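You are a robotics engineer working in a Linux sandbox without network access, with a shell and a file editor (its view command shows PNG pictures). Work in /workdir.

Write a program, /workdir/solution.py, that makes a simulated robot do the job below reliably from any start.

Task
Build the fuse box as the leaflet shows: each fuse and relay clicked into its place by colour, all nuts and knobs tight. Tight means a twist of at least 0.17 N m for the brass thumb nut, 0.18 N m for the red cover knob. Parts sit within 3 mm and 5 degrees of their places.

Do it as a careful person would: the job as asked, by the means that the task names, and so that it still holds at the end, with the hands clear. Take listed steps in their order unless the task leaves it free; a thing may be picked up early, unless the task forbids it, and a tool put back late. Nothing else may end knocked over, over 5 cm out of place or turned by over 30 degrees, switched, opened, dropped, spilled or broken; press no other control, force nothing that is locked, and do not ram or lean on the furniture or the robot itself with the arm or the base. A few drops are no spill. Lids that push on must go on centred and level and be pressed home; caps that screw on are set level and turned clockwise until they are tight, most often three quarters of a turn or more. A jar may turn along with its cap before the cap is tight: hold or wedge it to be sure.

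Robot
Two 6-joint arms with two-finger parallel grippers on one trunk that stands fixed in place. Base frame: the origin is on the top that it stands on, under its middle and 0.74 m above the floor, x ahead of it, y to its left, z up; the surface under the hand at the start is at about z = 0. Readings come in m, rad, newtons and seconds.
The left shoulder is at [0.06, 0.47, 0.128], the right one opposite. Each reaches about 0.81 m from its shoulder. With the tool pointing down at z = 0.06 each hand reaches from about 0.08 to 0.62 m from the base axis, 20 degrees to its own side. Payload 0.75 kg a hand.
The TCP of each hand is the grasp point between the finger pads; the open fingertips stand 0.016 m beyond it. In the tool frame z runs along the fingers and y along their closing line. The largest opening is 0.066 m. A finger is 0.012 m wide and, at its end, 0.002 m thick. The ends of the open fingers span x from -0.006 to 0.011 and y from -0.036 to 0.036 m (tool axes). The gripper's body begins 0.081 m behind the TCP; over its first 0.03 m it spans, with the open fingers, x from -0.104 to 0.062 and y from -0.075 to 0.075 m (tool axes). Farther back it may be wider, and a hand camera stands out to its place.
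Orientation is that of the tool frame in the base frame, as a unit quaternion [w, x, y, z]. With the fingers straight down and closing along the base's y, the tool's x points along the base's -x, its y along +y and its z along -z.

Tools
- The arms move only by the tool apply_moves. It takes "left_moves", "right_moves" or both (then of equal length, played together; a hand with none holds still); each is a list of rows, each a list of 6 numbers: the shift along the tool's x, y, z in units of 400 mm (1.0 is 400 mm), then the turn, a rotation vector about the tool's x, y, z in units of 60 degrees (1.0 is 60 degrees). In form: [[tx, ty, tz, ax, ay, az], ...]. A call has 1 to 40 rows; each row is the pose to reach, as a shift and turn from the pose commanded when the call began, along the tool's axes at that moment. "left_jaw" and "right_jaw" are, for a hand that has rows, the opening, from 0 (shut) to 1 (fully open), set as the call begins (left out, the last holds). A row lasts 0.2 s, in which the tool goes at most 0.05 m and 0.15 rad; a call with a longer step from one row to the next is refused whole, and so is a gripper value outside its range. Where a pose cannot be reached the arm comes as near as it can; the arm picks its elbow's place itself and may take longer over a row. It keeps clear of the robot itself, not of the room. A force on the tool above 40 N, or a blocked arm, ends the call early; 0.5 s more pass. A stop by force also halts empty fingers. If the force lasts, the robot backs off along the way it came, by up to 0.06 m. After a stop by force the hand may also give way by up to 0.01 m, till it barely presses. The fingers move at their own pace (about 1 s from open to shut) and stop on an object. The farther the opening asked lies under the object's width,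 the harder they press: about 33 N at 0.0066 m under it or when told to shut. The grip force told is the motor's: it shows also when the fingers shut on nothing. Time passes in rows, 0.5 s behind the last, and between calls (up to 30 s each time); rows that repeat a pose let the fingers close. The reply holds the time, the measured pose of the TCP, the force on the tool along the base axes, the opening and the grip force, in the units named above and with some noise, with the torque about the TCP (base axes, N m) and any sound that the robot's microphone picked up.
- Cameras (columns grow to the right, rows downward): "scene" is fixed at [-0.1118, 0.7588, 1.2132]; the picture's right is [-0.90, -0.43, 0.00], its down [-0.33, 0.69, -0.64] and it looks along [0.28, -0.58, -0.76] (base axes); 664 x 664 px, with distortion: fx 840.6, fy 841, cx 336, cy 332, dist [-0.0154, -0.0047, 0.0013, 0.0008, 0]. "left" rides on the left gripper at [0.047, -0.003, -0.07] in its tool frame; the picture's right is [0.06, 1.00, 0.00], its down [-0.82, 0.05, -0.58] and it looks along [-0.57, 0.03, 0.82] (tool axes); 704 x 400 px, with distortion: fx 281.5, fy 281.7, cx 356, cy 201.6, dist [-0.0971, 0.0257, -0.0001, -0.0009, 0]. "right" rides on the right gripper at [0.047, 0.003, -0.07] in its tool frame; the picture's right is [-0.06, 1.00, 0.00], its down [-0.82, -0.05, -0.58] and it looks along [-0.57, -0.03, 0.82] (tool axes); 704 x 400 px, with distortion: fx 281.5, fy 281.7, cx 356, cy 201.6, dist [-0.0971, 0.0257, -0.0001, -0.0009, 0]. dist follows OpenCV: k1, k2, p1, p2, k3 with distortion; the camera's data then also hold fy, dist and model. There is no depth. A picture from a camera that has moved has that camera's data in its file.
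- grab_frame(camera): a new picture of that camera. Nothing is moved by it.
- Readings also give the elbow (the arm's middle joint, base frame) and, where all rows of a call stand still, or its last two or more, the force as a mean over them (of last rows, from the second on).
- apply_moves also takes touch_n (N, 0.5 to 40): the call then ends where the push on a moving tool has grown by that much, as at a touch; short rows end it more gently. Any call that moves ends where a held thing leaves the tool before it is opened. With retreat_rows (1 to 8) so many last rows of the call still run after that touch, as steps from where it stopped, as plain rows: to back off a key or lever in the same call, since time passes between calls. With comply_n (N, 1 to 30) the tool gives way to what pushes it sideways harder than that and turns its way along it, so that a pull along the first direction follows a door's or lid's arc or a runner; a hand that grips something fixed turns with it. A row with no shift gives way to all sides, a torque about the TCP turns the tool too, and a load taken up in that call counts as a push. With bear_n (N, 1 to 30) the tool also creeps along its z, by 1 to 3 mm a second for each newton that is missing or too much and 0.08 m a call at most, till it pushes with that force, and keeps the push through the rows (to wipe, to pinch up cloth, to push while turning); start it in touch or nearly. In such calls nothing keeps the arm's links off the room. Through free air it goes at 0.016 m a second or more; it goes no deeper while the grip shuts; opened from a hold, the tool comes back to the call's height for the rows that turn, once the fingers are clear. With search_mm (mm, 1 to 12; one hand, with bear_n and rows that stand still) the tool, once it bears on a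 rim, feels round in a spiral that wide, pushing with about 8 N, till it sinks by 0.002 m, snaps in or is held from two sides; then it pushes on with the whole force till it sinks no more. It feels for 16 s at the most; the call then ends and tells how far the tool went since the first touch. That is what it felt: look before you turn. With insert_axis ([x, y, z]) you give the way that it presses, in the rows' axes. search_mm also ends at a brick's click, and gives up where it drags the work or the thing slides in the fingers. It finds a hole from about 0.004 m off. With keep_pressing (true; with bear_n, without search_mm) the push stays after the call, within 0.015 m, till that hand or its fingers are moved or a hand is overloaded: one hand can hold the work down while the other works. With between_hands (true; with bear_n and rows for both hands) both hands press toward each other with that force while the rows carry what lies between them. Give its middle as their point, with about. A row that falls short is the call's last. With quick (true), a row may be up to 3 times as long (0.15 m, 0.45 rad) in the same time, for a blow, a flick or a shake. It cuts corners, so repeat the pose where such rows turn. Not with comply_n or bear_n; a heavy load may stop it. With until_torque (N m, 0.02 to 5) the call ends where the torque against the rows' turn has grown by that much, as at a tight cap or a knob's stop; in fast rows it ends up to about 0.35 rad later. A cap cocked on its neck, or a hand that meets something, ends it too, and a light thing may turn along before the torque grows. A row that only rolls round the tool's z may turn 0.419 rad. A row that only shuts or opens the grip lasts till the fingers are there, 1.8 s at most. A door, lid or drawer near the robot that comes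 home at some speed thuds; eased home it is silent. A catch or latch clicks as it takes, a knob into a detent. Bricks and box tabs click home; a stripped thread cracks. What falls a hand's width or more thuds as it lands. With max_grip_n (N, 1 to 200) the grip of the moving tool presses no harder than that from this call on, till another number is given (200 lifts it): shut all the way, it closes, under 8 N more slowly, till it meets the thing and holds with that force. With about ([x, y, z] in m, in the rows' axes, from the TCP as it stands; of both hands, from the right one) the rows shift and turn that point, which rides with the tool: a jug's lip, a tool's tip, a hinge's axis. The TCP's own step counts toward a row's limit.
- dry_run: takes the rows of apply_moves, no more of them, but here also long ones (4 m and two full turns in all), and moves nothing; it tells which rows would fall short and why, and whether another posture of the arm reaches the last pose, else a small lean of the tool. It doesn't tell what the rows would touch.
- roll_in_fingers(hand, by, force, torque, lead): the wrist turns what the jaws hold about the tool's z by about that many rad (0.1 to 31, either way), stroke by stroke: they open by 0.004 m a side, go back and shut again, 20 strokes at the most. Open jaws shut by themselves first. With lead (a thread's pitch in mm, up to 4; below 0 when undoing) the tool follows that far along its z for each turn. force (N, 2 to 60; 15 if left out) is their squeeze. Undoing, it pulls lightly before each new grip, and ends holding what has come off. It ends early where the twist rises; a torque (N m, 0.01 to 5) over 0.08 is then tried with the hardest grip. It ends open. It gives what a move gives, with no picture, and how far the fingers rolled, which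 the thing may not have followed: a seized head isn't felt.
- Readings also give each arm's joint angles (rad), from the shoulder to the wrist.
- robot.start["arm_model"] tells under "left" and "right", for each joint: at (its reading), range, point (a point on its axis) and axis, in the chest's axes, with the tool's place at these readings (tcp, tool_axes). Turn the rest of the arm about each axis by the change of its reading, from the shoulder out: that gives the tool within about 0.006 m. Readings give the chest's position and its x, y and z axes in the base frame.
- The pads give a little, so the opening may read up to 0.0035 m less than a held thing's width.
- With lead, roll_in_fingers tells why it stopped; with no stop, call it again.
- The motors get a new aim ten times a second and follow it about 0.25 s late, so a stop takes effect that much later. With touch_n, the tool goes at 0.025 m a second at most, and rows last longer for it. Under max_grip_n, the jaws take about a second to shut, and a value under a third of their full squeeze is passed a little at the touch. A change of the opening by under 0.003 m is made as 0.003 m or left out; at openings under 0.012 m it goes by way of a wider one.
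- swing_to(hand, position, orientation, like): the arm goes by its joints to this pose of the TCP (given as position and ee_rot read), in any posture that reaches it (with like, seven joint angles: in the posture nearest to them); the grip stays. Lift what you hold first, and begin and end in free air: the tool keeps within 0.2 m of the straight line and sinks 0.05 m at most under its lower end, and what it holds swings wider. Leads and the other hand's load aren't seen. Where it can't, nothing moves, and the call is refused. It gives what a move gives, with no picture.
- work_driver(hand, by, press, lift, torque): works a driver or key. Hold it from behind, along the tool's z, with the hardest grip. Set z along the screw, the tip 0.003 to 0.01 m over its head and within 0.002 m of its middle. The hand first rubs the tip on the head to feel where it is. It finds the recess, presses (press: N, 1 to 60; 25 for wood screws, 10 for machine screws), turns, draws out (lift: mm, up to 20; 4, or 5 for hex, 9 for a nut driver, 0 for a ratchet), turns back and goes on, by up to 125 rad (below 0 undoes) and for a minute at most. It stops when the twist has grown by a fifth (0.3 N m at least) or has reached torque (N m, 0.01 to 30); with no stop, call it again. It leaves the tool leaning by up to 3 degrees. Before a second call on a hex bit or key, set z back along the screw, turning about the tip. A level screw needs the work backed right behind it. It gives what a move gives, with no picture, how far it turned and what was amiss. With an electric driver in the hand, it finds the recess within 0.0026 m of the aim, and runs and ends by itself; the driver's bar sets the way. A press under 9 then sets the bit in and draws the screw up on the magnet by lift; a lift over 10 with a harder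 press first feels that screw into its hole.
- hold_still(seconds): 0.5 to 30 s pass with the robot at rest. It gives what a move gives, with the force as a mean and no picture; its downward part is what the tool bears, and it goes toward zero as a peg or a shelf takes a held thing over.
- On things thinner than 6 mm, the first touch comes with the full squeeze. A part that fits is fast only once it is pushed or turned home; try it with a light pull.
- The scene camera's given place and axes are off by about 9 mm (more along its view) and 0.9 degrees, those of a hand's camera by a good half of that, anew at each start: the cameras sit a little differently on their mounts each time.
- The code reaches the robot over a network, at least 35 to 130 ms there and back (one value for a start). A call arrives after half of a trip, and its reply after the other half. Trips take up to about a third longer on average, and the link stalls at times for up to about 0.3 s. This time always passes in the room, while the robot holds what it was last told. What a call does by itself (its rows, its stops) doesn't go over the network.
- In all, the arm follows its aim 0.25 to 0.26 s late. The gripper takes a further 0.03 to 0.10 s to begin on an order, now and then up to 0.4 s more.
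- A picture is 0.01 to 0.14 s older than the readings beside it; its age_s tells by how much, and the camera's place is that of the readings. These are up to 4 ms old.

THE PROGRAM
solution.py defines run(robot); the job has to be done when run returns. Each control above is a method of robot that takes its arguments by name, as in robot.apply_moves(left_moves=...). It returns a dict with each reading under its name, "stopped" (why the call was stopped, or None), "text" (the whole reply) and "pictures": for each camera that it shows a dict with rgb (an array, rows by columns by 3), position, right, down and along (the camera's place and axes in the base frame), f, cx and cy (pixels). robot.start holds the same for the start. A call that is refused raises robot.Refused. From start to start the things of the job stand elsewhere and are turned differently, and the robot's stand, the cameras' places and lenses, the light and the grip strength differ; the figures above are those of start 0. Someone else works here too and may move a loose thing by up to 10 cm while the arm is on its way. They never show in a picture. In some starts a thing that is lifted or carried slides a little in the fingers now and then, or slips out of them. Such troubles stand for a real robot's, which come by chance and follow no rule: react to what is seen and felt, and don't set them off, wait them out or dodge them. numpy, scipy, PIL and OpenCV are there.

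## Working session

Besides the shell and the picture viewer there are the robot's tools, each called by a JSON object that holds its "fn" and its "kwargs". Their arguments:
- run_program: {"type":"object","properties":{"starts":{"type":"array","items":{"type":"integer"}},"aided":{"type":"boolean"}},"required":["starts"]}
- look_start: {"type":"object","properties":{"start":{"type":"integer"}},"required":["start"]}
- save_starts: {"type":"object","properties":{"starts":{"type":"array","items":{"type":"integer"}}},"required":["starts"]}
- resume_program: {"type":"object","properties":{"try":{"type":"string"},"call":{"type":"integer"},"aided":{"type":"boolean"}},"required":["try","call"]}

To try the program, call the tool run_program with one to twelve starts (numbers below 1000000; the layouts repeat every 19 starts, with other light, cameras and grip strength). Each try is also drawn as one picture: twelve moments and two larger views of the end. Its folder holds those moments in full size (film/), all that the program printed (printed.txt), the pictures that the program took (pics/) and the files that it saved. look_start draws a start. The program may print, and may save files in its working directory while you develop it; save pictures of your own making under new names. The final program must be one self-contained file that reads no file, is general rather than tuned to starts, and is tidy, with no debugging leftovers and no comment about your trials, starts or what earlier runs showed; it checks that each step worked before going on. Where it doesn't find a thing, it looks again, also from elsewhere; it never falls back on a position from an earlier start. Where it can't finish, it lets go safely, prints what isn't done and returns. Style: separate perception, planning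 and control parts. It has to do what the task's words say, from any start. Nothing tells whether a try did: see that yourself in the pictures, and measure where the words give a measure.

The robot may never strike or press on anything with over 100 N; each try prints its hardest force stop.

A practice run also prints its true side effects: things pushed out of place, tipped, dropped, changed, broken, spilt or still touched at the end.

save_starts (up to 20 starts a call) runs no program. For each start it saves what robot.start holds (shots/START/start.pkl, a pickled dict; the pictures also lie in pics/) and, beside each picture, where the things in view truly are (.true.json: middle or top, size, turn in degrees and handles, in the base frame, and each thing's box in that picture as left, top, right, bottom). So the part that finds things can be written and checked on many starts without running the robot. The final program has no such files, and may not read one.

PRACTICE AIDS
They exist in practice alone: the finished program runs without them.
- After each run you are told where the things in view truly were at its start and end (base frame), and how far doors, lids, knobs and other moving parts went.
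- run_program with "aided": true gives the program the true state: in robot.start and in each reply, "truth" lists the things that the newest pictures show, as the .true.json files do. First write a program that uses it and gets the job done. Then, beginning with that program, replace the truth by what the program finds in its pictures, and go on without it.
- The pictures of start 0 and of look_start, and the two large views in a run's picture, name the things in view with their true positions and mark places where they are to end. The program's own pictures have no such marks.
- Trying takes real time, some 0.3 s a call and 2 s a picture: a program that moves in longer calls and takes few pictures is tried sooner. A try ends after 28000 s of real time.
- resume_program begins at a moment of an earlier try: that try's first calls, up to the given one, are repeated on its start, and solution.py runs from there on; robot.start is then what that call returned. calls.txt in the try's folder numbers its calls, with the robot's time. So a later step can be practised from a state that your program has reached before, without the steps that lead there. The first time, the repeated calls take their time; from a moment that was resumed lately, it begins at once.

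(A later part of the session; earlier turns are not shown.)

```bash
cd /workdir; cat src/h_survey.py src/i_job.py
```

```text
# ======================================================================================
# The job: looking round
# ======================================================================================

FULL_TURN = np.arange(0, 360, 3) * DEG
HALF_TURN = FULL_TURN[:60]
LANDMARKS = {"box": box_model, "rack": rack_model, "tray": tray_model, "cover": model_of(COVER)}


def find_landmark(view, name, scales=(1.0,)):
    """The best fit of a large thing anywhere below the camera."""
    middle, span = carry(view.hand, -0.04 * X) * [1, 1, 0], 0.24
    if name == "box":
        guesses = propose_box(view, middle, span, FULL_TURN, scales)
    elif name == "cover":
        guesses = propose_cover(view, middle, span, HALF_TURN, scales)
    else:
        size = RACK_SIZE if name == "rack" else TRAY_SIZE
        guesses = [guess @ turn(Z, angle) for angle in (0, np.pi)
                   for guess in propose_plate(view, size, middle, span, HALF_TURN, scales)]
    return best_fit([view], LANDMARKS[name], guesses, spread_of(3, 6, 2.5, 2))


def find_fallen_cover(views, middle):
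    """The best fit of the cover, which may lie askew on other things."""
    guesses = [guess @ turn(Y, tip * DEG) for view in views for tip in (-12, 0, 12)
               for guess in propose_cover(view, middle, 0.2, HALF_TURN, (1, 1.07, 1.14, 1.21))]
    rough = best_fit(views, LANDMARKS["cover"], guesses, spread_of(6, 8, 8, 3))
    return fit_model(views, LANDMARKS["cover"], rough.pose, spread_of(3, 4, 4, 2))


def is_sure(fit):
    return fit.share > 0.7 and fit.matched > 85


class Lookout:
    """Finds the things of the job with the hands' cameras and keeps the arms calibrated."""

    def __init__(self, bench, hands):
        self.bench, self.hands, self.sightings, self.places = bench, hands, [], {}

    def find_camera(self, arm):
        views, home = [], self.hands.home(arm)
        for index in range(9):
            aside = shift(-0.015 * index, -0.04 * index * home[1, 3], -0.04)
            self.hands.travel(arm, aside @ home, WIDEST / (1 + index % 2))
            views.append(arm.look())
            mount = find_mount(views, arm.mount) if len(views) > 2 else None
            if mount is not None:
                note(arm.side, 'mount', untwist(inverse(arm.mount) @ mount) * 1000, origin(mount) * 1000)  #DEV
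                arm.mount = mount
                return
        raise Setback(f"the {arm.side} camera does not show its fingers")

    def view_of(self, arm, point, heading, distance, lean=0.0):
        hand, solids = viewpoint(arm, point, heading, distance, lean), self.bench.solids(self.hands.part)
        while clearance(carry(hand, gripper_points(WIDEST)), solids) < 6 * MM:
            hand = shift(z=10 * MM) @ hand
        self.hands.travel(arm, hand)
        return arm.look()

    def record(self, arm, view, name, fit):
        pose = alike(fit.pose, yaw_of(self.bench.box)) if name in ("cover", "tray") else fit.pose
        doubt = spread_of(0.5, 3, 0.6, 0.3) if name == "tray" else spread_of(0.2, 0.2, 0.06, 0.06)
        self.sightings.append(Sighting(arm.chain, view.joints, name, inverse(view.hand) @ pose,
                                       fit.covariance + np.diag(doubt ** 2)))
        self.places = calibrate(self.sightings)
        self.bench.fixtures.update({name: self.places[name] for name in FIXTURES if name in self.places})
        note('sight', arm.side, name, P6(fit.pose), round(fit.matched), round(fit.share, 2), 'chi', calibrate.last.std().round(2))  #DEV

    def seek(self, arm, name, distances):
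        """Looks over the arm's half of the table until the thing is seen."""
        side = np.sign(arm.chain.shoulder[1])
        for x, y in product((0.27, 0.37, 0.17), distances):
            view = self.view_of(arm, np.array([x, side * y, 0]), -side * np.pi / 2, 0.29, 0.35)
            fit = find_landmark(view, name, (0.92, 0.96, 1, 1.04, 1.08))
            if is_sure(fit):
                return self.record(arm, view, name, fit)
            note('not seen', name, P6(fit.pose), round(fit.matched), round(fit.share, 2))  #DEV
        raise Setback(f"the {name} was not found")

    def circle_round(self, arm, name, stances):
        """Views a large thing from several sides, which also calibrates the arm."""
        views, side = [], np.sign(arm.chain.shoulder[1])
        for heading, lean, distance in stances:
            view = self.view_of(arm, origin(self.places[name]), -side * heading * DEG, distance, lean * DEG)
            fit = fit_model([view], LANDMARKS[name], self.places[name], spread_of(4, 4, 1.5, 1.5))
            if not is_sure(fit):
                fit = find_landmark(view, name, (0.92, 0.96, 1, 1.04, 1.08))
            if is_sure(fit):
                self.record(arm, view, name, fit)
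            else: note('missed', name, P6(fit.pose), round(fit.matched), round(fit.share, 2))  #DEV
            views.append(view)
        for view in views:
            arm.orient(view)
        return views

    def survey_right(self):
        arm = self.hands.right
        self.find_camera(arm)
        self.seek(arm, "box", (0.13, 0.25, 0.02))
        self.circle_round(arm, "box", ((170, 10, 0.24), (90, 0, 0.22), (20, 25, 0.24), (-40, 0, 0.24)))
        self.seek(arm, "rack", (0.42, 0.3, 0.55))
        views = self.circle_round(arm, "rack", ((0, 20, 0.26), (-60, 10, 0.22), (90, 0, 0.2)))
        rack = self.bench.fixtures["rack"]
        for slots, family in ((FUSE_SLOTS, FUSES), (RELAY_SLOTS, RELAYS)):
            kinds = [step.kind for step in STEPS if step.kind in family.values()]
            poses = [rack @ frame(slot) for slot in slots]
            self.bench.parts += map(Part, sort_by_colour(views, poses, kinds), poses)
        note([p.kind.name for p in self.bench.parts])  #DEV

    def survey_left(self):
        arm = self.hands.left
        self.find_camera(arm)
        self.circle_round(arm, "box", ((90, 10, 0.27), (130, 0, 0.23), (50, 0, 0.23)))
        self.seek(arm, "cover", (0.2, 0.32, 0.08))
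        self.circle_round(arm, "cover", ((170, 15, 0.25), (-50, 0, 0.25)))
        self.bench.parts.append(Part(COVER, self.places["cover"]))
        self.seek(arm, "tray", (0.2, 0.32, 0.08))
        views = self.circle_round(arm, "tray", ((-60, 0, 0.23), (0, 20, 0.25), (150, 10, 0.22), (90, 20, 0.21)))
        for kind, count in ((MAIN_FUSE, 1), (KNOB, 2), (NUT, 2), (WASHER, 2)):
            for pose in self.discover(views, kind, origin(self.bench.fixtures["tray"]))[:count]:
                self.bench.parts.append(Part(kind, pose))
                note(kind.name, P6(pose))  #DEV

    def discover(self, views, kind, middle, astray=None, least=25):
        """Poses of the parts of a kind near a point, other than those that are known; best first."""
        bench = self.bench
        solids = [solid for solid in bench.solids(astray) if solid.size is not PEG_SIZE]
        known = [solid for part in bench.parts if part is not astray and part.kind is not COVER
                 for solid in solids_of(part.kind, bench.pose_of(part))]

        def is_possible(point):
            return (np.hypot(*(point - middle)[:2]) < 0.16 and point[2] < 0.095
                    and clearance([point], known) > MM and clearance([point], solids) > -7 * MM)

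        def merit(fit):
            return fit.score * fit.share * plausibility(kind, fit.pose, solids)

        fits = [fit for guesses in propose_parts(views, kind, middle, bench.floor_at, is_possible)
                for fit in fits_any_way_up(views, kind, guesses)]
        fits += [fit_at_rest(views, kind, fit.pose, bench.floor_at(carry(fit.pose, kind.middle))) for fit in fits]
        if kind is WASHER:
            fits += [fit_model(views, model_of(kind), guess, spread_of(2, 0.6, 2, 6))
                     for guess in washers_at_pegs(bench.fixtures["tray"]) if is_possible(origin(guess))]
            fits = [fit for fit in fits if not is_coppery(views, fit.pose)]
        found = []
        for fit in sorted(fits, key=merit, reverse=True):
            if merit(fit) > least and is_possible(carry(fit.pose, kind.middle)):
                is_flipped = kind is WASHER and fit.pose[2, 2] < 0
                pose = fit.pose @ shift(z=kind.height) @ turn(X, np.pi) if is_flipped else fit.pose
                found.append(levelled(pose) if is_upright(pose, 7 * DEG) else pose)
                known.append(Solid(fit.pose @ shift(z=-3 * MM), kind.size + 6 * MM * Z, kind.round))
                note('   discovered', kind.name, carry(fit.pose, kind.middle) * 1000, fit.pose[2, :3], round(fit.matched), round(fit.share, 2), round(merit(fit)))  #DEV
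        self.fits = [(merit(fit), fit) for fit in sorted(fits, key=merit, reverse=True)][:30]  #DEV
        return found

    def nearest_arm(self, point):
        return min(self.hands.arms, key=lambda arm: np.linalg.norm(point - arm.chain.shoulder))

    def look_over(self, arm, spot):
        """Looks at the table round a spot, in case the cover has been moved there."""
        heading = heading_of(arm.pose)
        for cover in self.bench.loose(COVER):
            if apart(cover.pose, frame(spot)) > 0.35:
                return
            view = self.view_of(arm, carry(level(*spot[:2], 0, heading), 0.04 * X), heading, 0.25, 10 * DEG)
            fit = find_landmark(view, "cover")
            note('  look over', P6(fit.pose), round(fit.matched), round(fit.share, 2))  #DEV
            if fit.share > 0.7 and fit.matched > 55 and apart(fit.pose, cover.pose) > 10 * MM:
                cover.pose = self.places["cover"] = levelled(fit.pose, 0)

    def views_round(self, spot, swivels, distance, lean):
        arm = self.nearest_arm(spot)
        return [self.view_of(arm, spot, arm.chain.bearing(spot) + swivel * DEG, distance, lean)
                for swivel in swivels]

    def candidates(self, part, middle):
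        """Poses of a missing part near a point, as they show from close by."""
        if part.kind is COVER:
            fit = find_fallen_cover(self.views_round(middle, (-50, 50), 0.275, 12 * DEG), middle)
            note('   cover?', P6(fit.pose), round(fit.matched), round(fit.share, 2))  #DEV
            yield from [fit.pose] * is_sure(fit)
            return
        views = self.views_round(middle, (-100, 0, 100), 0.22, 10 * DEG)
        for pose in self.discover(views, part.kind, middle, part, least=4)[:2]:
            spot = carry(pose, part.kind.middle)
            yield from self.discover(self.views_round(spot, (110, 0, -110), 0.16, 0), part.kind, spot, part)

    def search(self, part):
        """Looks for a part round where it was last."""
        for offset in np.vstack([np.zeros(3), 0.1 * spokes(5), 0.21 * spokes(8)]):
            middle = np.clip(origin(part.pose) + offset, [0.1, -0.62, 0], [0.42, 0.6, 0])
            with suppress(Setback):
                for pose in self.candidates(part, middle):
                    part.pose, part.astray = pose, False
                    return
        raise Setback(f"the {part.kind.name} was not found")

    def locate(self, arm, part, grip):
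        """Takes a close look at a loose part from near a grip, and updates its pose."""
        kind, heading = part.kind, heading_of(grip)
        stances, spread = [(heading, 0)], spread_of(2, 0.4 if kind.shape in ("block", "washer") else 1.2, 0.3, 2)
        if not is_upright(part.pose, 6 * DEG):
            stances, spread = [(heading + 60 * DEG, 0), (heading, 0.7 * lean_of(grip))], spread_of(2, 2, 3, 3)
        views = [self.view_of(arm, carry(part.pose, kind.height * Z), way, 0.19 if kind is COVER else 0.135,
                              lean + 10 * DEG) for way, lean in stances]
        guesses = [frame(offset) @ part.pose for offset in (np.zeros(3), *4 * MM * spokes(5))]
        fit = best_fit(views, model_of(kind), guesses, spread)
        note('locate', kind.name, P6(fit.pose), gap(part.pose, fit.pose)[:3] * 1000, round(fit.matched), round(fit.share, 2))  #DEV
        if fit.share < (0.35 if kind.base else 0.5) or fit.matched < 20:
            part.astray = True
            raise Setback(f"the {kind.name} is not where it was")
        part.pose = fit.pose

    def see_hold(self, view):
        """Updates how the held part sits in the fingers."""
        if self.hands.part.kind is COVER:
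            view.hide_glare()
        fit = fit_held(view, self.hands.part.kind, self.hands.hold)
        note('  hold', P6(inverse(view.hand @ self.hands.hold) @ fit.pose), round(fit.matched), round(fit.share, 2))  #DEV
        if fit.share < 0.35:
            self.hands.part.astray = True
            raise Setback("it does not show in the fingers")
        self.hands.hold = inverse(view.hand) @ fit.pose

    def assembly(self, view):
        mounted = [(part.kind, part.seat) for part in self.bench.parts if part.seat is not None]
        held = [(self.hands.part.kind, inverse(self.bench.box) @ view.hand @ self.hands.hold)] if self.hands.part else []
        if any(kind is COVER for kind, _ in mounted + held):
            view.hide_glare()
        return assembly_model(mounted, held)

    def see_box(self, view):
        """Updates the box's pose from a close picture."""
        fit = fit_model([view], self.assembly(view), levelled(self.bench.box, 0), spread_of(1.8, 0.5, 0.2, 0.6))
        note('  box', P6(fit.pose), P6(inverse(self.bench.box) @ fit.pose)[[0, 1, 5]], round(fit.matched), round(fit.share, 2))  #DEV
        if fit.share > 0.5 and fit.matched > 20:
            self.bench.fixtures["box"] = fit.pose
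            return True
        return False

    def find_box(self, arm):
        """Looks for the box from farther off."""
        for swivel in (0, 50, -50):
            middle = origin(self.bench.box)
            view = self.view_of(arm, middle, arm.chain.bearing(middle) + swivel * DEG, 0.29, 15 * DEG)
            guesses = [self.bench.box, *propose_box(view, middle, 0.15, FULL_TURN, [1.0])]
            fit = best_fit([view], self.assembly(view), guesses, spread_of(4, 1, 0.4, 2))
            note('  find box', P6(fit.pose), round(fit.matched), round(fit.share, 2))  #DEV
            if fit.share > 0.45 and fit.score > 45:
                self.bench.fixtures["box"] = fit.pose
                return
        raise Setback("the box was not found")

    def see_on_box(self, arm, kind, seats):
        """Near which of these poses in the box's frame a part shows best; None if it does not."""
        best, view = Fit(None), arm.look()
        for swivel in (60, -120, None):
            if not self.see_box(view):
                self.find_box(arm)
            fits = [fit_model([view], model_of(kind), self.bench.box @ seat, spread_of(0.6, 1, 1, 1)) for seat in seats]
            fit = max(fits, key=lambda fit: fit.share + 0.12 * (fit is fits[0]))
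            note('  seated?', kind.name, P6(inverse(self.bench.box @ seats[0]) @ fit.pose), round(fit.matched), [round(f.share, 2) for f in fits])  #DEV
            if fit.share > max(best.share, 0.5):
                best = replace(fit, pose=inverse(self.bench.box) @ fit.pose)
            if best.share > 0.68 or swivel is None:
                return best.pose
            view = self.view_of(arm, origin(self.bench.box @ seats[0]), heading_of(arm.pose) + swivel * DEG,
                                0.16 + kind.span)


# ======================================================================================
# The job: building the box
# ======================================================================================

ATTEMPTS = 8
PROBES = 7  # places tried for a hole, before aiming anew
PRESSES = 23, 29, 33, 36  # N
SNUG, TIGHT = 0.12, 0.19  # N m


class Fitter:
    """Fetches, mounts and fastens the parts."""

    def __init__(self, robot):
        self.troubles = Setback, robot.Refused
        self.bench = Bench()
        self.hands = Hands(robot, self.bench)
        self.lookout = Lookout(self.bench, self.hands)
        self.way = None  # for the part at hand, once the arm that mounts it goes for it

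    def complete(self, step):
        part = self.bench.loose(step.kind)[0]
        for _ in range(ATTEMPTS):
            try:
                return self.perform(step, part)
            except self.troubles as trouble:
                print(f"{step}: {trouble}")
                note('SETBACK', step, trouble); checkpoint(self, 'setback')  #DEV
                with suppress(*self.troubles):
                    self.recover()
        raise Setback(f"gave up on {step}")

    def recover(self):
        self.hands.notice_loss()
        arm = self.hands.working
        if not self.hands.part and arm.opening < 0.5 * WIDEST:
            arm.open_to(arm.opening + 6 * MM)
        self.hands.withdraw()
        self.lookout.find_box(arm if self.hands.part else self.hands.right)

    def perform(self, step, part):
        self.hands.notice_loss()
        if self.hands.part and (part.astray or not self.way):
            self.lay_aside()
        if part.seat is None and not self.hands.part:
            self.fetch(step, part)
        if part.seat is None:
            self.mount(step)
        if step.kind.shape == "nut":
            self.screw(step, part)
        self.hands.withdraw()
        if not part.fast:
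            self.check(step, part)
        if not part.fast and step.kind.shape == "block":
            self.press_home(part)

    def check(self, step, part):
        """Makes sure that a part shows where it was put."""
        within = {"block": 8 * MM, "nut": 6 * MM}.get(part.kind.shape, 3 * MM)
        seats = [part.seat, *(self.way.seat @ pose for pose in hang_ups(step))]
        seen = self.lookout.see_on_box(self.way.arm, part.kind, seats)
        if seen is None or steps_for(part.seat, seen, within, 5 * DEG) > 1:
            part.pose, part.astray = self.bench.box @ (part.seat if seen is None else seen), seen is None
            part.seat = None
            raise Setback("it does not show in its place")

    def fetch(self, step, part):
        """Gets a part into the hand that will mount it, by way of the table if need be."""
        self.way = None
        self.set_upright(part)
        if not best_way(self.hands.arms, step, part, self.bench.box).direct:
            self.take(part, *easiest_take(self.hands.arms, part))
            self.lay_aside()
            self.set_upright(part)
        way = self.way = best_way(self.hands.arms, step, part, self.bench.box)
        note('STEP', step, way.arm.side, np.degrees(way.lean), np.degrees(yaw_of(way.seat)))  #DEV
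        heading = yaw_of(self.bench.box @ way.seat)
        if part.kind.round:
            bearing = way.arm.chain.bearing(origin(part.pose))
            heading = bearing + np.clip(wrapped(heading - bearing), -1, 1)
        self.take(part, way.arm, heading, way.lean)

    def set_upright(self, part):
        """Finds a part that is astray, and turns one that has fallen over, a quarter turn at a time."""
        for _ in range(ATTEMPTS):
            if part.astray:
                self.lookout.search(part)
            if stands(part):
                return
            arm, grip, _ = righting_grip(self.hands.arms, part, self.bench.solids(part))
            self.lookout.locate(arm, part, grip)
            arm, grip, opening = righting_grip([arm], part, self.bench.solids(part))
            note('RIGHTING', part.pose[2, :3], arm.side, round(heading_of(grip) / DEG), round(lean_of(grip) / DEG), opening)  #DEV
            self.pick(arm, part, grip, opening)
            self.lay_aside()
        raise Setback("it does not stay upright")

    def take(self, part, arm, heading, lean):
        grip, _ = roomiest_grip(arm, part, heading, lean, self.bench.solids(part))
        self.lookout.locate(arm, part, grip)
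        self.pick(arm, part, *roomiest_grip(arm, part, heading_of(grip), lean, self.bench.solids(part)))

    def pick(self, arm, part, grip, opening):
        """Grasps a part, unless it first has to be drawn out of a corner."""
        solids = self.bench.solids(part)
        note('  room', round(room_for(grip, opening, solids) * 1000, 1))  #DEV
        if not part.drawn and room_for(grip, opening, solids) < (MM if part.missed else -2.5 * MM):
            self.hands.draw_along(arm, part, *way_out(arm, part, solids))
            raise Setback("the fingers had no room round it")
        self.hands.grasp(arm, part, grip, opening)

    def lay_aside(self):
        """Lays the cover back where it was found, and anything else on a free spot."""
        hands, part = self.hands, self.hands.part
        if part.kind is COVER:
            return hands.set_down(hands.hand_for(alike(self.lookout.places["cover"], yaw_of(hands.held_pose))))
        place = partial(resting_place, hands.working, hands.arms, part.kind, hands.hold, self.bench)
        self.lookout.look_over(hands.working, origin(place(self.bench.solids(part))[0]))
        hands.set_down(*place(self.bench.solids(part)))
        part.astray |= part.kind.shape == "block" or hands.hold[2, 2] > -0.75

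    def over_seat(self, height, offset=(0, 0, 0)):
        """The hand's pose that holds the part so high over its seat."""
        return self.hands.hand_for(self.bench.box @ self.way.seat @ shift(*offset[:2], height))

    def from_seat(self):
        """The held part's pose in the frame of its seat."""
        return inverse(self.bench.box @ self.way.seat) @ self.hands.held_pose

    def height(self):
        return self.from_seat()[2, 3]

    def see_both(self):
        """Sees the held part and the box in one picture; tells whether it is over its place."""
        view = self.way.arm.look()
        self.lookout.see_hold(view)
        return self.lookout.see_box(view) and apart(self.from_seat(), shift()) < 4 * MM

    def take_aim(self, step):
        kind = step.kind
        hover = 1.2 * kind.size[0] if kind.round else 47 * MM if kind is COVER else 12 * MM
        for attempt in range(4):
            self.hands.travel(self.way.arm, self.over_seat(step.entry + hover))
            if self.see_both():
                return
            if attempt == 1:
                self.lookout.find_box(self.way.arm)
        raise Setback("its place does not show")

    def mount(self, step):
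        self.take_aim(step)
        if step.kind.shape == "nut" and tilt_of(self.hands.hold) > 7 * DEG:
            self.lay_aside()
            raise Setback("it has tipped in the fingers")
        misses = []
        while not self.enters(step, next_probe(misses)):
            misses.append(origin(self.from_seat()))
            note('   miss', P6(self.from_seat()), self.way.arm.reply[self.way.arm.side + '_contact_force'])  #DEV
            if len(misses) == PROBES or self.height() > step.entry + 3 * MM:
                if step.kind.shape != "block":
                    self.lay_aside()
                raise Setback("it does not go in")
        note('   in', P6(self.from_seat()), self.way.arm.reply[self.way.arm.side + '_contact_force'])  #DEV
        arm, part, seat = self.way.arm, self.hands.part, self.way.seat
        if step.kind.shape == "block":
            part.fast = self.press(self.over_seat(0))
        elif step.kind.shape == "nut":
            seat = seat @ shift(z=self.height())
        else:
            arm.move(self.over_seat(MM), speed=0.03)
            note('   down', P6(self.from_seat()), self.way.arm.reply[self.way.arm.side + '_contact_force'])  #DEV
        self.hands.let_go(seat)

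    def enters(self, step, offset):
        """Lowers the part a little; tells whether it sank rather than stood on a rim."""
        arm, kind = self.way.arm, step.kind
        point = carry(self.hands.hold, LID_SIZE[2] * Z * (kind is COVER))
        arm.dip(self.over_seat(step.entry, offset), point, 3 * MM, 0.4 * MM, above=3 * MM + 0.03 * kind.span)
        note('    dipped', P6(self.from_seat()), arm.reply[arm.side + '_contact_force'])  #DEV
        if kind.shape == "block":
            arm.move(self.over_seat(min(self.height(), step.entry) - 1.5 * MM, offset), push=8)
            return self.height() < step.entry - 3 * MM
        sunk = arm.sink(point, carry(arm.pose, point)[2] + step.entry - self.height() - 3.5 * MM - 0.02 * kind.span)
        if sunk and not self.see_both():
            raise Setback("it is off its place")
        if kind.shape == "nut":
            note('    sunk', sunk, P6(self.from_seat()))  #DEV
            arm.move(self.over_seat(self.height() - 2 * MM * sunk, offset), push=4)
            arm.roll(min(1.0, stroke_range(arm)[1]), 1.0, until_torque=SNUG)
            return self.height() < step.entry - 3 * MM
        top = self.height() + kind.span * abs(self.from_seat()[2, 0])
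        if sunk and top < step.entry - 2 * MM:
            return True
        if not kind.span:
            self.hands.correct_depth(np.clip(0.5 * (step.entry - top), -MM, MM))
        return False

    def press(self, home):
        """Pushes down harder and harder, till something clicks or the hand is at this pose."""
        arm, clicks = self.way.arm, self.way.arm.clicks
        for force in PRESSES:
            with suppress(Setback):
                arm.move(shift(z=arm.pose[2, 3] - home[2, 3] - MM) @ home, push=force)
            note('    press', force, arm.reply[arm.side + '_contact_force'], gap(home, arm.pose)[:3] * 1000)  #DEV
            if arm.clicks > clicks or arm.pose[2, 3] < home[2, 3] + MM:
                break
        arm.nudge(np.zeros(6))
        return arm.clicks > clicks

    def press_home(self, part):
        """Presses on a plugged part's top with the shut fingers."""
        arm = self.way.arm
        seat = self.bench.pose_of(part)
        touch = shift(z=part.kind.grip_depth) @ grip_on(part.kind, seat, yaw_of(seat), self.way.lean)
        self.hands.travel(arm, shift(z=20 * MM) @ touch, opening=8 * MM)
        arm.dip(shift(z=10 * MM) @ touch, FINGERTIP, 6 * MM, within=0.6 * MM)
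        part.fast = self.press(touch)
        proud = arm.pose[2, 3] - touch[2, 3]
        self.hands.withdraw()
        if not part.fast and proud > 1.5 * MM:
            raise Setback("it does not click in")

    def regrip(self, step, part, tip):
        """Opens, winds the wrist back and takes the nut again; gives the room for a stroke."""
        arm, kind = self.way.arm, part.kind
        arm.open_to(kind.size[1] + 7 * MM)
        nut = self.bench.pose_of(part)
        if steps_for(arm.pose, grip_on(kind, nut, heading_of(arm.pose)), 8 * MM, 8 * DEG) > 1:
            self.hands.travel(arm, shift(z=15 * MM) @ grip_on(kind, nut, yaw_of(nut)), kind.size[1] + 7 * MM)
        arm.roll(stroke_range(arm)[0], 2.0)
        view = arm.look()
        self.lookout.see_box(view)
        fit = fit_model([view], model_of(kind), self.bench.pose_of(part), spread_of(1, 0.3, 0.3, 1))
        note('  nut', P6(inverse(self.bench.pose_of(part)) @ fit.pose), round(fit.share, 2))  #DEV
        if fit.share < 0.4:
            self.hands.withdraw()
            self.check(step, part)
            self.hands.travel(arm, grip_on(kind, self.bench.pose_of(part), heading_of(view.hand)), kind.size[1] + 7 * MM)
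        nut = levelled(fit.pose) if fit.share > 0.55 else self.bench.pose_of(part)
        arm.settle(grip_on(kind, nut, heading_of(arm.pose)) @ frame(ROLL_TIP - tip), tip, within=0.6 * MM)
        arm.shut()
        if not arm.holds(kind):
            raise Setback("the fingers missed it")
        return stroke_range(arm)[1]

    def screw(self, step, part):
        """Runs a nut or knob down, stroke by stroke, till it resists the twist that is asked."""
        arm, room, torque = self.way.arm, 0.0, TIGHT + 0.02
        while part.seat[2, 3] > step.seat[2] - 4 * MM:
            if room < 0.8:
                room = self.regrip(step, part, ROLL_TIP)
            turned, snug = arm.roll(room, 1.0, until_torque=SNUG)
            room -= turned
            part.seat = part.seat @ shift(z=-step.kind.pitch * max(turned, 0.5) / (2 * np.pi))
            note('  stroke', round(turned, 2), 'z', round(part.seat[2, 3] * 1000, 1), 'tips', carry(inverse(self.bench.pose_of(part)), carry(arm.pose, ROLL_TIP)) * 1000, arm.reply[arm.side + '_moment'], arm.opening)  #DEV
            if not arm.holds(step.kind):
                raise Setback("it has left the fingers")
            if snug:
                self.regrip(step, part, FINGERTIP)
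                turned, tight = arm.roll(0.7, 0.2, until_torque=torque)
                note('  tighten', round(turned, 3), tight, arm.opening)  #DEV
                room, torque = 0.0, max(torque - 0.01, TIGHT)
                if tight and part.seat[2, 3] > step.seat[2] + 3 * MM:
                    raise Setback("it jams before it is down")
                if tight:
                    part.seat, part.fast = self.way.seat, True
                    return arm.open_to(step.kind.size[1] + 7 * MM)
        raise Setback("it does not get tight")

    def leave(self):
        """Lays down what is held and takes the hands away."""
        with suppress(*self.troubles):
            self.hands.notice_loss()
            if self.hands.part:
                self.lay_aside()
        with suppress(*self.troubles):
            self.hands.park()


def run(robot):
    fitter, left_to_do = Fitter(robot), list(STEPS)
    try:
        fitter.hands.begin()
        fitter.lookout.survey_right()
        fitter.lookout.survey_left()
        while left_to_do:
            fitter.complete(left_to_do[0])
            left_to_do.pop(0)
    except fitter.troubles as trouble:
        print(f"Stopped: {trouble}")
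    fitter.leave()
    print("Not done: " + ", ".join(map(str, left_to_do)) if left_to_do else "The fuse box is built.")
```

```bash
cd /workdir; cat src/b_kit.py; cat dev/l2.sh dev/ed.py exp/drop2.py exp/full.py
```

```text
# ======================================================================================
# The kit, the leaflet and the gripper
# ======================================================================================


def mm(*lengths):
    return np.array(lengths) * MM


@dataclass(eq=False)
class Kind:
    """A sort of part. Its frame lies in the middle of its body's underside; y is the gripped way."""
    name: str
    shape: str
    size: np.ndarray  # of the body
    grip_depth: float  # of the fingertips under the top
    hue: tuple = None  # and how far it strays, in degrees; None for white and grey
    bore: float = 0.0
    pitch: float = 0.0  # of the thread
    bevel: float = 0.0
    span: float = 0.0  # from the middle to each of two holes
    hub: float = 0.0  # the width of a nut's narrower foot
    base: float = 0.0  # the height of a black plate under the coloured body
    blades: tuple = ()  # x, y and width of each

    @property
    def height(self):
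        return self.size[2]

    @property
    def middle(self):
        return self.height / 2 * Z

    @property
    def round(self):
        return self.shape in ("nut", "washer")


FUSES = {colour: Kind(colour + " fuse", "block", mm(9, 29, 22), 11 * MM, hue, bevel=0.55 * MM,
                      blades=mm((0, -8, 8), (0, 8, 8)))
         for colour, hue in (("red", (0, 11)), ("orange", (26, 11)),
                             ("yellow", (53, 12)), ("green", (136, 25)))}
RELAYS = {colour: Kind(colour + " relay", "block", mm(22, 28, 26), 13 * MM, hue, bevel=1.25 * MM,
                       base=2.7 * MM, blades=mm(*product((-6, 6), (-6.7, 6.7), [6.5])))
          for colour, hue in (("blue", (222, 8)), ("grey", None), ("white", None))}
MAIN_FUSE = Kind("main fuse", "strap", mm(24, 19, 16), 12 * MM, (277, 22), 9.2 * MM,
                 bevel=1.4 * MM, span=25.4 * MM)
WASHER = Kind("washer", "washer", mm(19, 19, 2.4), 2.4 * MM, None, 9 * MM)
NUT = Kind("brass nut", "nut", mm(22, 22, 14), 6 * MM, (48, 13), 8.3 * MM, 1.25 * MM,
           hub=16 * MM)
KNOB = Kind("red knob", "nut", mm(25, 25, 14), 9 * MM, (0, 13), 6.3 * MM, 1.0 * MM,
            hub=14 * MM)
COVER = Kind("cover", "cover", mm(60, 14, 53), 11 * MM, None, 8 * MM,  # sized as its handle
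             bevel=1.1 * MM, span=110 * MM)

BLADES = 11 * MM  # stand out under a fuse or relay
HUB = 4 * MM  # the height of the foot of a nut or knob
STRAP_SIZE, STRAP_FOOT = mm(70, 17, 1.6), 5 * MM  # the main fuse's copper strap
LID_SIZE, HANDLE_SIZE, GASKET_SIZE = mm(248, 116, 35), mm(60, 14, 18), mm(245.5, 113.3, 2)

# The box's frame lies on the table under its middle: x towards the studs, y towards the cable.
BOX_SIZE = mm(248, 116, 30)
BOX_TOP = BOX_SIZE[2]
FUSE_SOCKETS = [mm(-77 + 15 * index, -24.4) for index in range(8)]
RELAY_SOCKETS = [mm(-72.5 + 32 * index, 25.6) for index in range(4)]
FUSE_MARK, RELAY_MARK = mm(11.22, 31.25), mm(24.25, 30.25)
STUDS, STUD_SIZE = [mm(71, -25.4), mm(71, 25.4)], mm(8, 8, 55)
POSTS, POST_SIZE, PILLAR_SIZE = [mm(-110, 0), mm(110, 0)], mm(6, 6, 79), mm(10, 10, 62)

# The rack and the tray lie with their x to the robot's right.
RACK_SIZE = mm(250, 139.5, 16)
FUSE_SLOTS = [mm(-98 + 28 * index, -35, 16) for index in range(8)]
RELAY_SLOTS = [mm(-87 + 58 * index, 35, 16) for index in range(4)]
TRAY_SIZE = mm(259.5, 84, 6)
PEGS = [mm(45, -22, 15), mm(45, 22, 15)]  # their shoulders carry the washers
PEG_SIZE = mm(12, 12, 20)

FIXTURES = {
    "box": [Solid(shift(), BOX_SIZE), Solid(shift(*mm(-20, 92)), mm(46, 68, 34)),
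            *(Solid(shift(*stud), STUD_SIZE, True) for stud in STUDS),
            *(Solid(shift(*post), size, True) for post in POSTS for size in (POST_SIZE, PILLAR_SIZE))],
    "rack": [Solid(shift(), RACK_SIZE)],
    "tray": [Solid(shift(), TRAY_SIZE), *(Solid(shift(*peg[:2]), PEG_SIZE, True) for peg in PEGS)]}
POLE = Solid(shift(), mm(60, 60, 900), True)
TRUNK = [POLE, Solid(shift(), mm(110, 110, 80), True)]
PEDESTALS = [Solid(shift(*mm(60, side * 470)), size, True)
             for side in (-1, 1) for size in (mm(230, 230, 20), mm(130, 130, 90))]
LEAFLET_ZONE = Solid(shift(0.45, -0.2) @ turn(Y, 25 * DEG) @ shift(0.1), mm(200, 600, 330))

# A finger's outline in the tool's frame; y counts from its pad.
FINGER_BACK = mm([17.45, 21.45, -29], [8.43, 1.97, 16])
FINGER_END = mm([8.14, -0.09, 16], [-1.28, -0.14, 16])
FINGER_FRONT = mm([-1.28, -0.14, 16], [-23.68, 6.13, -45])
FINGERTIP = mm(3, 0, 16)
ROLL_TIP = mm(0.7, 0, 16)  # nuts are held there, next to the axis that the wrist rolls about
WIDEST = 66 * MM


def solids_of(kind, pose):
    if kind is COVER:
        return [Solid(pose, LID_SIZE), Solid(pose @ shift(z=LID_SIZE[2]), HANDLE_SIZE)]
    solids = [Solid(pose, kind.size, kind.round)]
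    if kind is MAIN_FUSE:
        solids.append(Solid(pose @ shift(z=STRAP_FOOT), STRAP_SIZE))
    if kind.shape == "block":
        solids.append(Solid(pose @ shift(z=-BLADES), np.r_[kind.size[:2] - 7 * MM, BLADES]))
    return solids


def points_of(kind, pose):
    return np.vstack([solid.points() for solid in solids_of(kind, pose)])


def gripper_points(opening):
    """Points on the gripper's outside, in the tool's frame."""
    fingers = [(x, side * (opening / MM / 2 + y), 16 - rise)
               for rise in (0, 6, 14, 24, 36, 50, 70) for side in (-1, 1)
               for x in np.linspace(-5 - 0.3 * rise, 10 + 0.17 * rise, 3 + rise // 14)
               for y in (0, 2 + 0.43 * rise)]
    rail = product((-35, 0, 35), np.linspace(-75, 75, 8), [-81])
    housing = [(x, y, z) for x, z in ((-60, -95), (-82, -95), (-104, -95), (-122, -125))
               for y in (-25, 0, 25)]
    camera = product((38, 50, 64), (-15, 0, 15), [-60])
    return mm(*fingers, *rail, *housing, *camera)


@dataclass(eq=False)
class Step:
    """One part's way into the box, in the box's frame."""
    kind: Kind
    number: int
    seat: np.ndarray
    entry: float  # the height over the seat at which the part meets its slots, stud or post
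    facings: tuple  # the hand's possible headings in degrees, best first

    def __str__(self):
        return f"part {self.number} ({self.kind.name})"


def leaflet():
    """The steps in the leaflet's order; relays and fuses go along the box's x."""
    relays = [RELAYS[colour] for colour in ("grey", "blue", "blue", "white")]
    fuses = [FUSES[colour] for colour in
             ("red", "yellow", "green", "orange", "yellow", "red", "orange", "green")]
    rows = [(MAIN_FUSE, np.mean(STUDS, 0), 32.6, 17.4, (90, -90)),
            *((WASHER, stud, 39.2, 15.8, (90, -90)) for stud in STUDS),
            *((NUT, stud, 41.6, 13.4, (180, 90)) for stud in STUDS),
            *((kind, socket, 24.5, 11, (180,))
              for kind, socket in zip(relays + fuses, RELAY_SOCKETS + FUSE_SOCKETS)),
            (COVER, (0, 0), 30, 17, (0, 180)),
            (KNOB, POSTS[0], 65, 14, (0, 45, 80)),
            (KNOB, POSTS[1], 65, 14, (180, 135, 100))]
    return [Step(kind, number, np.r_[place, height * MM], entry * MM, facings)
            for number, (kind, place, height, entry, facings) in enumerate(rows, 1)]


STEPS = leaflet()


#!/bin/sh
# l2.sh RUN from to : compact recovery log
awk -F'[][|]' -v a=$2 -v b=$3 '$2+0>=a && $2+0<=b' /workdir/runs/$1/log.txt | grep -av "settled\|CHECKPOINT\|find box\|look over\|   < apply_moves stopped\|  box \|dipped\|stroke\|  nut " | sed 's/  */ /g; s/\[ /[/g; s/(the readings are.*//; s/\([0-9][0-9]\)\.[0-9]*/\1/g' | cut -c1-${4:-130}
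def sub(path, old, new, count=1):
    import glob
    path = glob.glob('/workdir/src/' + path + '*')[0] if '/' not in path else '/workdir/' + path
    s = open(path).read(); assert old in s, (path, old); open(path, 'w').write(s.replace(old, new, count))

def swap(prefix, start, end, new):
    import glob
    path = glob.glob('/workdir/src/' + prefix + '*')[0]
    s = open(path).read(); a = s.index(start); b = s.index(end, a + 1) if end else len(s)
    open(path, 'w').write(s[:a] + new + s[b:])
ATTEMPTS = 5
_travel = Hands.travel
def travel(self, arm, goal, opening=WIDEST):
    rng = DEV.get('rng')
    if self.part and DEV.get('armed') and apart(arm.pose, goal) > .06:
        DEV['armed'] -= 1
        if not DEV['armed']:
            load = np.vstack([gripper_points(arm.opening), points_of(self.part.kind, self.hold)])
            way = route(arm, goal, load, self.bench.solids(self.part)); k = rng.integers(1, len(way) - 1)
            low = carry(way[k - 1], FINGERTIP)[2] > .12
            if low: k = 1
            arm.move(*way[:k]); arm.move(between(way[k - 1], way[k], .3), opening=arm.opening + .007); arm.shut()
            note('SABOTAGE', P6(self.held_pose)); raise Setback('let fall on purpose')
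    _travel(self, arm, goal, opening)
Hands.travel = travel
def run(robot):
    robot = Spy(robot); F = Fitter(robot); out = []
    rng = DEV['rng'] = np.random.default_rng(int(np.asarray(robot.start['pictures']['scene']['rgb']).sum()) % 100000)
    F.hands.begin(); F.lookout.survey_right(); F.lookout.survey_left()
    numbers = PLANS[rng.integers(len(PLANS))]
    for number in numbers:
        step = STEPS[number - 1]; DEV['armed'] = 1; t = DEV['time']
        try: checkpoint(F, str(step)); F.complete(step); out.append(f'{number}:{DEV["time"] - t:.0f}s'); note('DONE', step)
        except Exception as e:
            out.append(f'{number}:FAIL'); note('FAILED', step, e if isinstance(e, F.troubles) else traceback.format_exc())
            with suppress(*F.troubles):
                if F.hands.part: F.hands.let_go()
                F.hands.withdraw()
            if step.kind is COVER: break
    F.leave(); print(*out)
PLANS = [(1, 2, 4, 6, 10, 11), (9, 12, 13, 18, 19, 20)]
def run(robot):
    robot = Spy(robot); F = Fitter(robot); done = 0
    try:
        F.hands.begin(); F.lookout.survey_right(); F.lookout.survey_left()
        for step in STEPS:
            checkpoint(F, str(step)); F.complete(step); done += 1
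    except F.troubles as e: note('STOPPED', e)
    except Exception: note('CRASH', traceback.format_exc()); print('CRASH')
    F.leave(); note('END'); print('done', done, 'time', round(DEV['time']))
ATTEMPTS = 4
```

```bash
cd /workdir; for s in 78 79 81 84 85 87 88; do echo "== $s"; grep -a "SETBACK\|SABOT\|DROP\|RESULT\|gave up" runs/018_start$s/log.txt | cut -c1-150 | head -40; done
```

```text
== 78
[67|p27|199s] SABOTAGE [ 228.4 -250.1   74.8    0.3    0.1   96.4]
[67|p27|199s] SETBACK part 9 (white relay) let fall on purpose
[94|p36|311s] SETBACK part 9 (white relay) the fingers had no room round it
[118|p45|402s] SETBACK part 9 (white relay) stopped in row 5 (right hand): the force on the tool passed its limit at 50 N (the readings are from after
[129|p48|439s] SETBACK part 9 (white relay) stopped in row 32 (right hand): the force on the tool passed its limit at 48 N (the readings are from afte
[140|p51|474s] SETBACK part 9 (white relay) stopped in row 30 (right hand): the force on the tool passed its limit at 40 N (the readings are from afte
[145|p52|482s] FAILED part 9 (white relay) gave up on part 9 (white relay)
[157|p53|505s] SABOTAGE [ 168.2 -254.7   99.2    0.5    0.1   95.9]
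[157|p53|505s] SETBACK part 12 (green fuse) let fall on purpose
[242|p79|707s] SETBACK part 12 (green fuse) the fingers missed the green fuse
[273|p88|791s] SETBACK part 12 (green fuse) stopped in row 17 (right hand): the force on the tool passed its limit at 46 N (the readings are from afte
[286|p93|802s] SETBACK part 12 (green fuse) the green fuse is not where it was
[382|p129|914s] SETBACK part 12 (green fuse) the green fuse was not found
[386|p130|925s] FAILED part 12 (green fuse) gave up on part 12 (green fuse)
[400|p131|950s] SABOTAGE [ 182.  -262.    97.8    0.6    0.5   94.1]
[400|p131|950s] SETBACK part 13 (orange fuse) let fall on purpose
[429|p140|1031s] SETBACK part 13 (orange fuse) stopped in row 7 (right hand): the force on the tool passed its limit at 52 N (the readings are from af
[466|p149|1142s] SETBACK part 13 (orange fuse) the fingers had no room round it
[607|p200|1341s] SETBACK part 13 (orange fuse) the orange fuse was not found
[655|p213|1423s] SETBACK part 13 (orange fuse) the fingers missed the orange fuse
[663|p216|1440s] FAILED part 13 (orange fuse) gave up on part 13 (orange fuse)
[680|p217|1473s] SABOTAGE [126.8 217.2  62.3  -0.5   0.  -74.1]
[680|p217|1473s] SETBACK part 18 (cover) let fall on purpose
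[733|p227|1579s] SABOTAGE [133.5  -2.8 103.    0.   -0.  -32. ]
[733|p227|1579s] SETBACK part 19 (red knob) let fall on purpose
[874|p268|2006s] SETBACK part 19 (red knob) it does not stay upright
[1011|p309|2408s] SETBACK part 19 (red knob) it does not stay upright
[1148|p350|2803s] SETBACK part 19 (red knob) it does not stay upright
[1287|p391|3210s] SETBACK part 19 (red knob) it does not stay upright
[1292|p392|3220s] FAILED part 19 (red knob) gave up on part 19 (red knob)
[1428|p432|3615s] SETBACK part 20 (red knob) it does not stay upright
[1567|p473|4025s] SETBACK part 20 (red knob) it does not stay upright
[1705|p514|4428s] SETBACK part 20 (red knob) it does not stay upright
[1844|p555|4843s] SETBACK part 20 (red knob) it does not stay upright
[1983|p596|5244s] SETBACK part 20 (red knob) it does not stay upright
[1988|p597|5254s] FAILED part 20 (red knob) gave up on part 20 (red knob)
== 79
[67|p27|198s] SABOTAGE [ 314.6 -203.4   76.7   -0.1   -0.1   81. ]
[67|p27|198s] SETBACK part 9 (white relay) let fall on purpose
[103|p43|354s] SETBACK part 9 (white relay) the white relay is out of reach
[107|p44|381s] SETBACK part 9 (white relay) the white relay is out of reach
[111|p45|386s] SETBACK part 9 (white relay) the white relay is out of reach
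[115|p46|392s] SETBACK part 9 (white relay) the white relay is out of reach
[119|p47|397s] FAILED part 9 (white relay) gave up on part 9 (white relay)
[131|p48|420s] SABOTAGE [ 267.3 -185.1   94.1    0.1   -0.3   81.8]
[131|p48|420s] SETBACK part 12 (green fuse) let fall on purpose
[191|p66|569s] SETBACK part 12 (green fuse) stopped in row 3 (right hand): the force on the tool passed its limit at 40 N (the readings are from after
[275|p86|780s] SABOTAGE [ 241.8 -311.4   74.6    1.1    0.1   87.4]
[275|p86|780s] SETBACK part 13 (orange fuse) let fall on purpose
[304|p95|862s] SETBACK part 13 (orange fuse) stopped in row 5 (right hand): the force on the tool passed its limit at 55 N (the readings are from afte
[394|p122|1125s] SETBACK part 13 (orange fuse) stopped in row 8 (right hand): the force on the tool passed its limit at 64 N (the readings are from af
[460|p140|1285s] SETBACK part 13 (orange fuse) stopped in row 1 (right hand): the force on the tool passed its limit at 40 N (the readings are from af
[474|p143|1309s] SETBACK part 13 (orange fuse) stopped in row 3 (right hand): the force on the tool passed its limit at 41 N (the readings are from af
[478|p144|1315s] FAILED part 13 (orange fuse) gave up on part 13 (orange fuse)
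[494|p145|1343s] SABOTAGE [200.7 170.2  61.3   0.    0.4  95.4]
[494|p145|1343s] SETBACK part 18 (cover) let fall on purpose
[532|p153|1421s] SETBACK part 19 (red knob) the red knob is not where it was
[560|p161|1494s] SABOTAGE [289.5  90.9  63.    0.1   0.  -21.4]
[560|p161|1494s] SETBACK part 19 (red knob) let fall on purpose
[706|p181|1804s] SABOTAGE [286.1 136.3  63.2   0.1   0.6 -16.9]
[706|p181|1804s] SETBACK part 20 (red knob) let fall on purpose
== 81
[67|p27|202s] SABOTAGE [ 267.  -332.1   73.9    0.7    0.    87.4]
[67|p27|202s] SETBACK part 9 (white relay) let fall on purpose
[152|p45|455s] SABOTAGE [ 175.8 -120.7   72.8   -0.     0.3   83.1]
[152|p45|455s] SETBACK part 12 (green fuse) let fall on purpose
[293|p86|833s] SETBACK part 12 (green fuse) it does not stay upright
[368|p105|1026s] SABOTAGE [ 186.7 -192.4   73.6    0.3    0.2   84.7]
[368|p105|1026s] SETBACK part 13 (orange fuse) let fall on purpose
[514|p146|1440s] SETBACK part 13 (orange fuse) it does not stay upright
[593|p165|1648s] SABOTAGE [194.7 193.3  62.9   0.4   0.   75.3]
[593|p165|1648s] SETBACK part 18 (cover) let fall on purpose
[636|p173|1742s] SABOTAGE [257.7  53.8  79.6  -0.2   0.4 -96.3]
[636|p173|1742s] SETBACK part 19 (red knob) let fall on purpose
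[793|p214|2182s] SETBACK part 19 (red knob) it does not stay upright
[947|p255|2627s] SETBACK part 19 (red knob) it does not stay upright
[1093|p296|3052s] SETBACK part 19 (red knob) it does not stay upright
[1247|p337|3498s] SETBACK part 19 (red knob) it does not stay upright
[1252|p338|3508s] FAILED part 19 (red knob) gave up on part 19 (red knob)
[1397|p378|3954s] SETBACK part 20 (red knob) it does not stay upright
[1546|p419|4377s] SETBACK part 20 (red knob) it does not stay upright
[1688|p460|4808s] SETBACK part 20 (red knob) it does not stay upright
[1836|p501|5251s] SETBACK part 20 (red knob) it does not stay upright
[1983|p542|5704s] SETBACK part 20 (red knob) it does not stay upright
[1988|p543|5714s] FAILED part 20 (red knob) gave up on part 20 (red knob)
== 84
[68|p28|202s] SABOTAGE [263.8  18.1  79.9   0.3   4.8  -0.2]
[68|p28|202s] SETBACK part 1 (main fuse) let fall on purpose
[167|p51|473s] SETBACK part 2 (washer) the washer is not where it was
[198|p59|564s] SABOTAGE [206.7   8.4 110.8   0.1   7.4 -53.6]
[198|p59|564s] SETBACK part 2 (washer) let fall on purpose
[257|p71|714s] SABOTAGE [241.1  59.5  92.4   0.1   5.1 -43.8]
[257|p71|714s] SETBACK part 4 (brass nut) let fall on purpose
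[432|p101|1107s] SABOTAGE [ 298.9 -220.9   89.1    1.2    0.3   97.1]
[432|p101|1107s] SETBACK part 6 (grey relay) let fall on purpose
[449|p108|1158s] SETBACK part 6 (grey relay) the grey relay is out of reach
[453|p109|1185s] SETBACK part 6 (grey relay) the grey relay is out of reach
[457|p110|1191s] SETBACK part 6 (grey relay) the grey relay is out of reach
[461|p111|1197s] SETBACK part 6 (grey relay) the grey relay is out of reach
[465|p112|1202s] FAILED part 6 (grey relay) gave up on part 6 (grey relay)
[478|p113|1226s] SABOTAGE [ 229.6 -311.3   71.6    1.3    0.5   92.4]
[478|p113|1226s] SETBACK part 10 (red fuse) let fall on purpose
[556|p132|1452s] SABOTAGE [ 249.9 -142.    69.9    0.9    0.6   99.2]
[556|p132|1452s] SETBACK part 11 (yellow fuse) let fall on purpose
[638|p157|1710s] SETBACK part 11 (yellow fuse) stopped in row 4 (right hand): the force on the tool passed its limit at 41 N (the readings are from af
== 85
[68|p27|205s] SABOTAGE [ 272.7 -231.1   73.9    0.2    0.3   93.9]
[68|p27|205s] SETBACK part 9 (white relay) let fall on purpose
[152|p45|457s] SABOTAGE [182.7 -58.8  74.2   0.2   0.3  98.2]
[152|p45|457s] SETBACK part 12 (green fuse) let fall on purpose
[225|p63|649s] SABOTAGE [ 194.7 -128.1   75.4    0.1   -0.2   96.3]
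[225|p63|649s] SETBACK part 13 (orange fuse) let fall on purpose
[300|p81|855s] SABOTAGE [213.4 217.3  70.1  -0.3   0.4 -84.7]
[300|p81|855s] SETBACK part 18 (cover) let fall on purpose
[341|p89|943s] SABOTAGE [300.4 208.1  63.1  -0.4   0.3 -81.2]
[341|p89|943s] SETBACK part 19 (red knob) let fall on purpose
[493|p130|1406s] SETBACK part 19 (red knob) it does not stay upright
[635|p171|1848s] SETBACK part 19 (red knob) it does not stay upright
[777|p212|2274s] SETBACK part 19 (red knob) it does not stay upright
[920|p253|2721s] SETBACK part 19 (red knob) it does not stay upright
[925|p254|2731s] FAILED part 19 (red knob) gave up on part 19 (red knob)
[1063|p294|3155s] SETBACK part 20 (red knob) it does not stay upright
[1202|p335|3567s] SETBACK part 20 (red knob) it does not stay upright
[1346|p376|4009s] SETBACK part 20 (red knob) it does not stay upright
[1487|p417|4428s] SETBACK part 20 (red knob) it does not stay upright
[1625|p458|4856s] SETBACK part 20 (red knob) it does not stay upright
[1630|p459|4866s] FAILED part 20 (red knob) gave up on part 20 (red knob)
== 87
[68|p27|200s] SABOTAGE [ 287.  -419.    73.8    1.3    0.2   88.1]
[68|p27|200s] SETBACK part 9 (white relay) let fall on purpose
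[117|p37|344s] SABOTAGE [ 186.4 -224.8   76.     0.6    0.    81.1]
[117|p37|344s] SETBACK part 12 (green fuse) let fall on purpose
[250|p72|697s] SABOTAGE [ 168.2 -123.6   74.     0.1    0.3   77.2]
[250|p72|697s] SETBACK part 13 (orange fuse) let fall on purpose
[275|p81|769s] SETBACK part 13 (orange fuse) the fingers had no room round it
[424|p122|1176s] SETBACK part 13 (orange fuse) it does not stay upright
[567|p163|1584s] SETBACK part 13 (orange fuse) it does not stay upright
[697|p198|1956s] SETBACK part 18 (cover) the fingers missed the cover
[718|p202|2003s] SABOTAGE [131.   90.6  70.6   0.5   0.4 -90.3]
[718|p202|2003s] SETBACK part 18 (cover) let fall on purpose
[767|p211|2106s] SABOTAGE [ 279.6   84.9   67.4   -0.5    0.2 -101. ]
[767|p211|2106s] SETBACK part 19 (red knob) let fall on purpose
[897|p230|2372s] SABOTAGE [167.9  84.3  62.5   0.1  -0.1  -2.2]
[897|p230|2372s] SETBACK part 20 (red knob) let fall on purpose
[946|p239|2492s] SETBACK part 20 (red knob) the fingers missed the red knob
[971|p247|2570s] SETBACK part 20 (red knob) stopped in row 2 (right hand): the held thing left the tool; the commanded pose is now the measured one
== 88
[66|p27|197s] SABOTAGE [390.8  97.5  64.6  -0.6   2.1 168.7]
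[66|p27|197s] SETBACK part 1 (main fuse) let fall on purpose
[209|p59|607s] SABOTAGE [404.3 158.4  65.9  -0.3   0.9 -57. ]
[209|p59|607s] SETBACK part 2 (washer) let fall on purpose
[273|p73|756s] SETBACK part 4 (brass nut) the brass nut is not where it was
[302|p81|826s] SABOTAGE [378.9 124.   66.1   0.2  -0.1 -41.2]
[302|p81|826s] SETBACK part 4 (brass nut) let fall on purpose
[471|p111|1198s] SABOTAGE [222.1 -54.7  70.    0.2   0.4  94.1]
[471|p111|1198s] SETBACK part 6 (grey relay) let fall on purpose
[550|p129|1432s] SABOTAGE [ 186.8 -141.8   91.5    0.3    0.2   92.4]
[550|p129|1432s] SETBACK part 10 (red fuse) let fall on purpose
[607|p146|1606s] SETBACK part 10 (red fuse) stopped in row 14 (right hand): the force on the tool passed its limit at 44 N (the readings are from afte
[615|p149|1623s] SETBACK part 10 (red fuse) the red fuse is not where it was
[649|p158|1726s] SETBACK part 10 (red fuse) the fingers missed the red fuse
[688|p169|1820s] SETBACK part 10 (red fuse) stopped in row 5 (right hand): the force on the tool passed its limit at 40 N (the readings are from after
[692|p170|1828s] FAILED part 10 (red fuse) gave up on part 10 (red fuse)
[707|p171|1854s] SABOTAGE [ 221.8 -292.6   73.4    0.8   -0.2   90. ]
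[707|p171|1854s] SETBACK part 11 (yellow fuse) let fall on purpose
```

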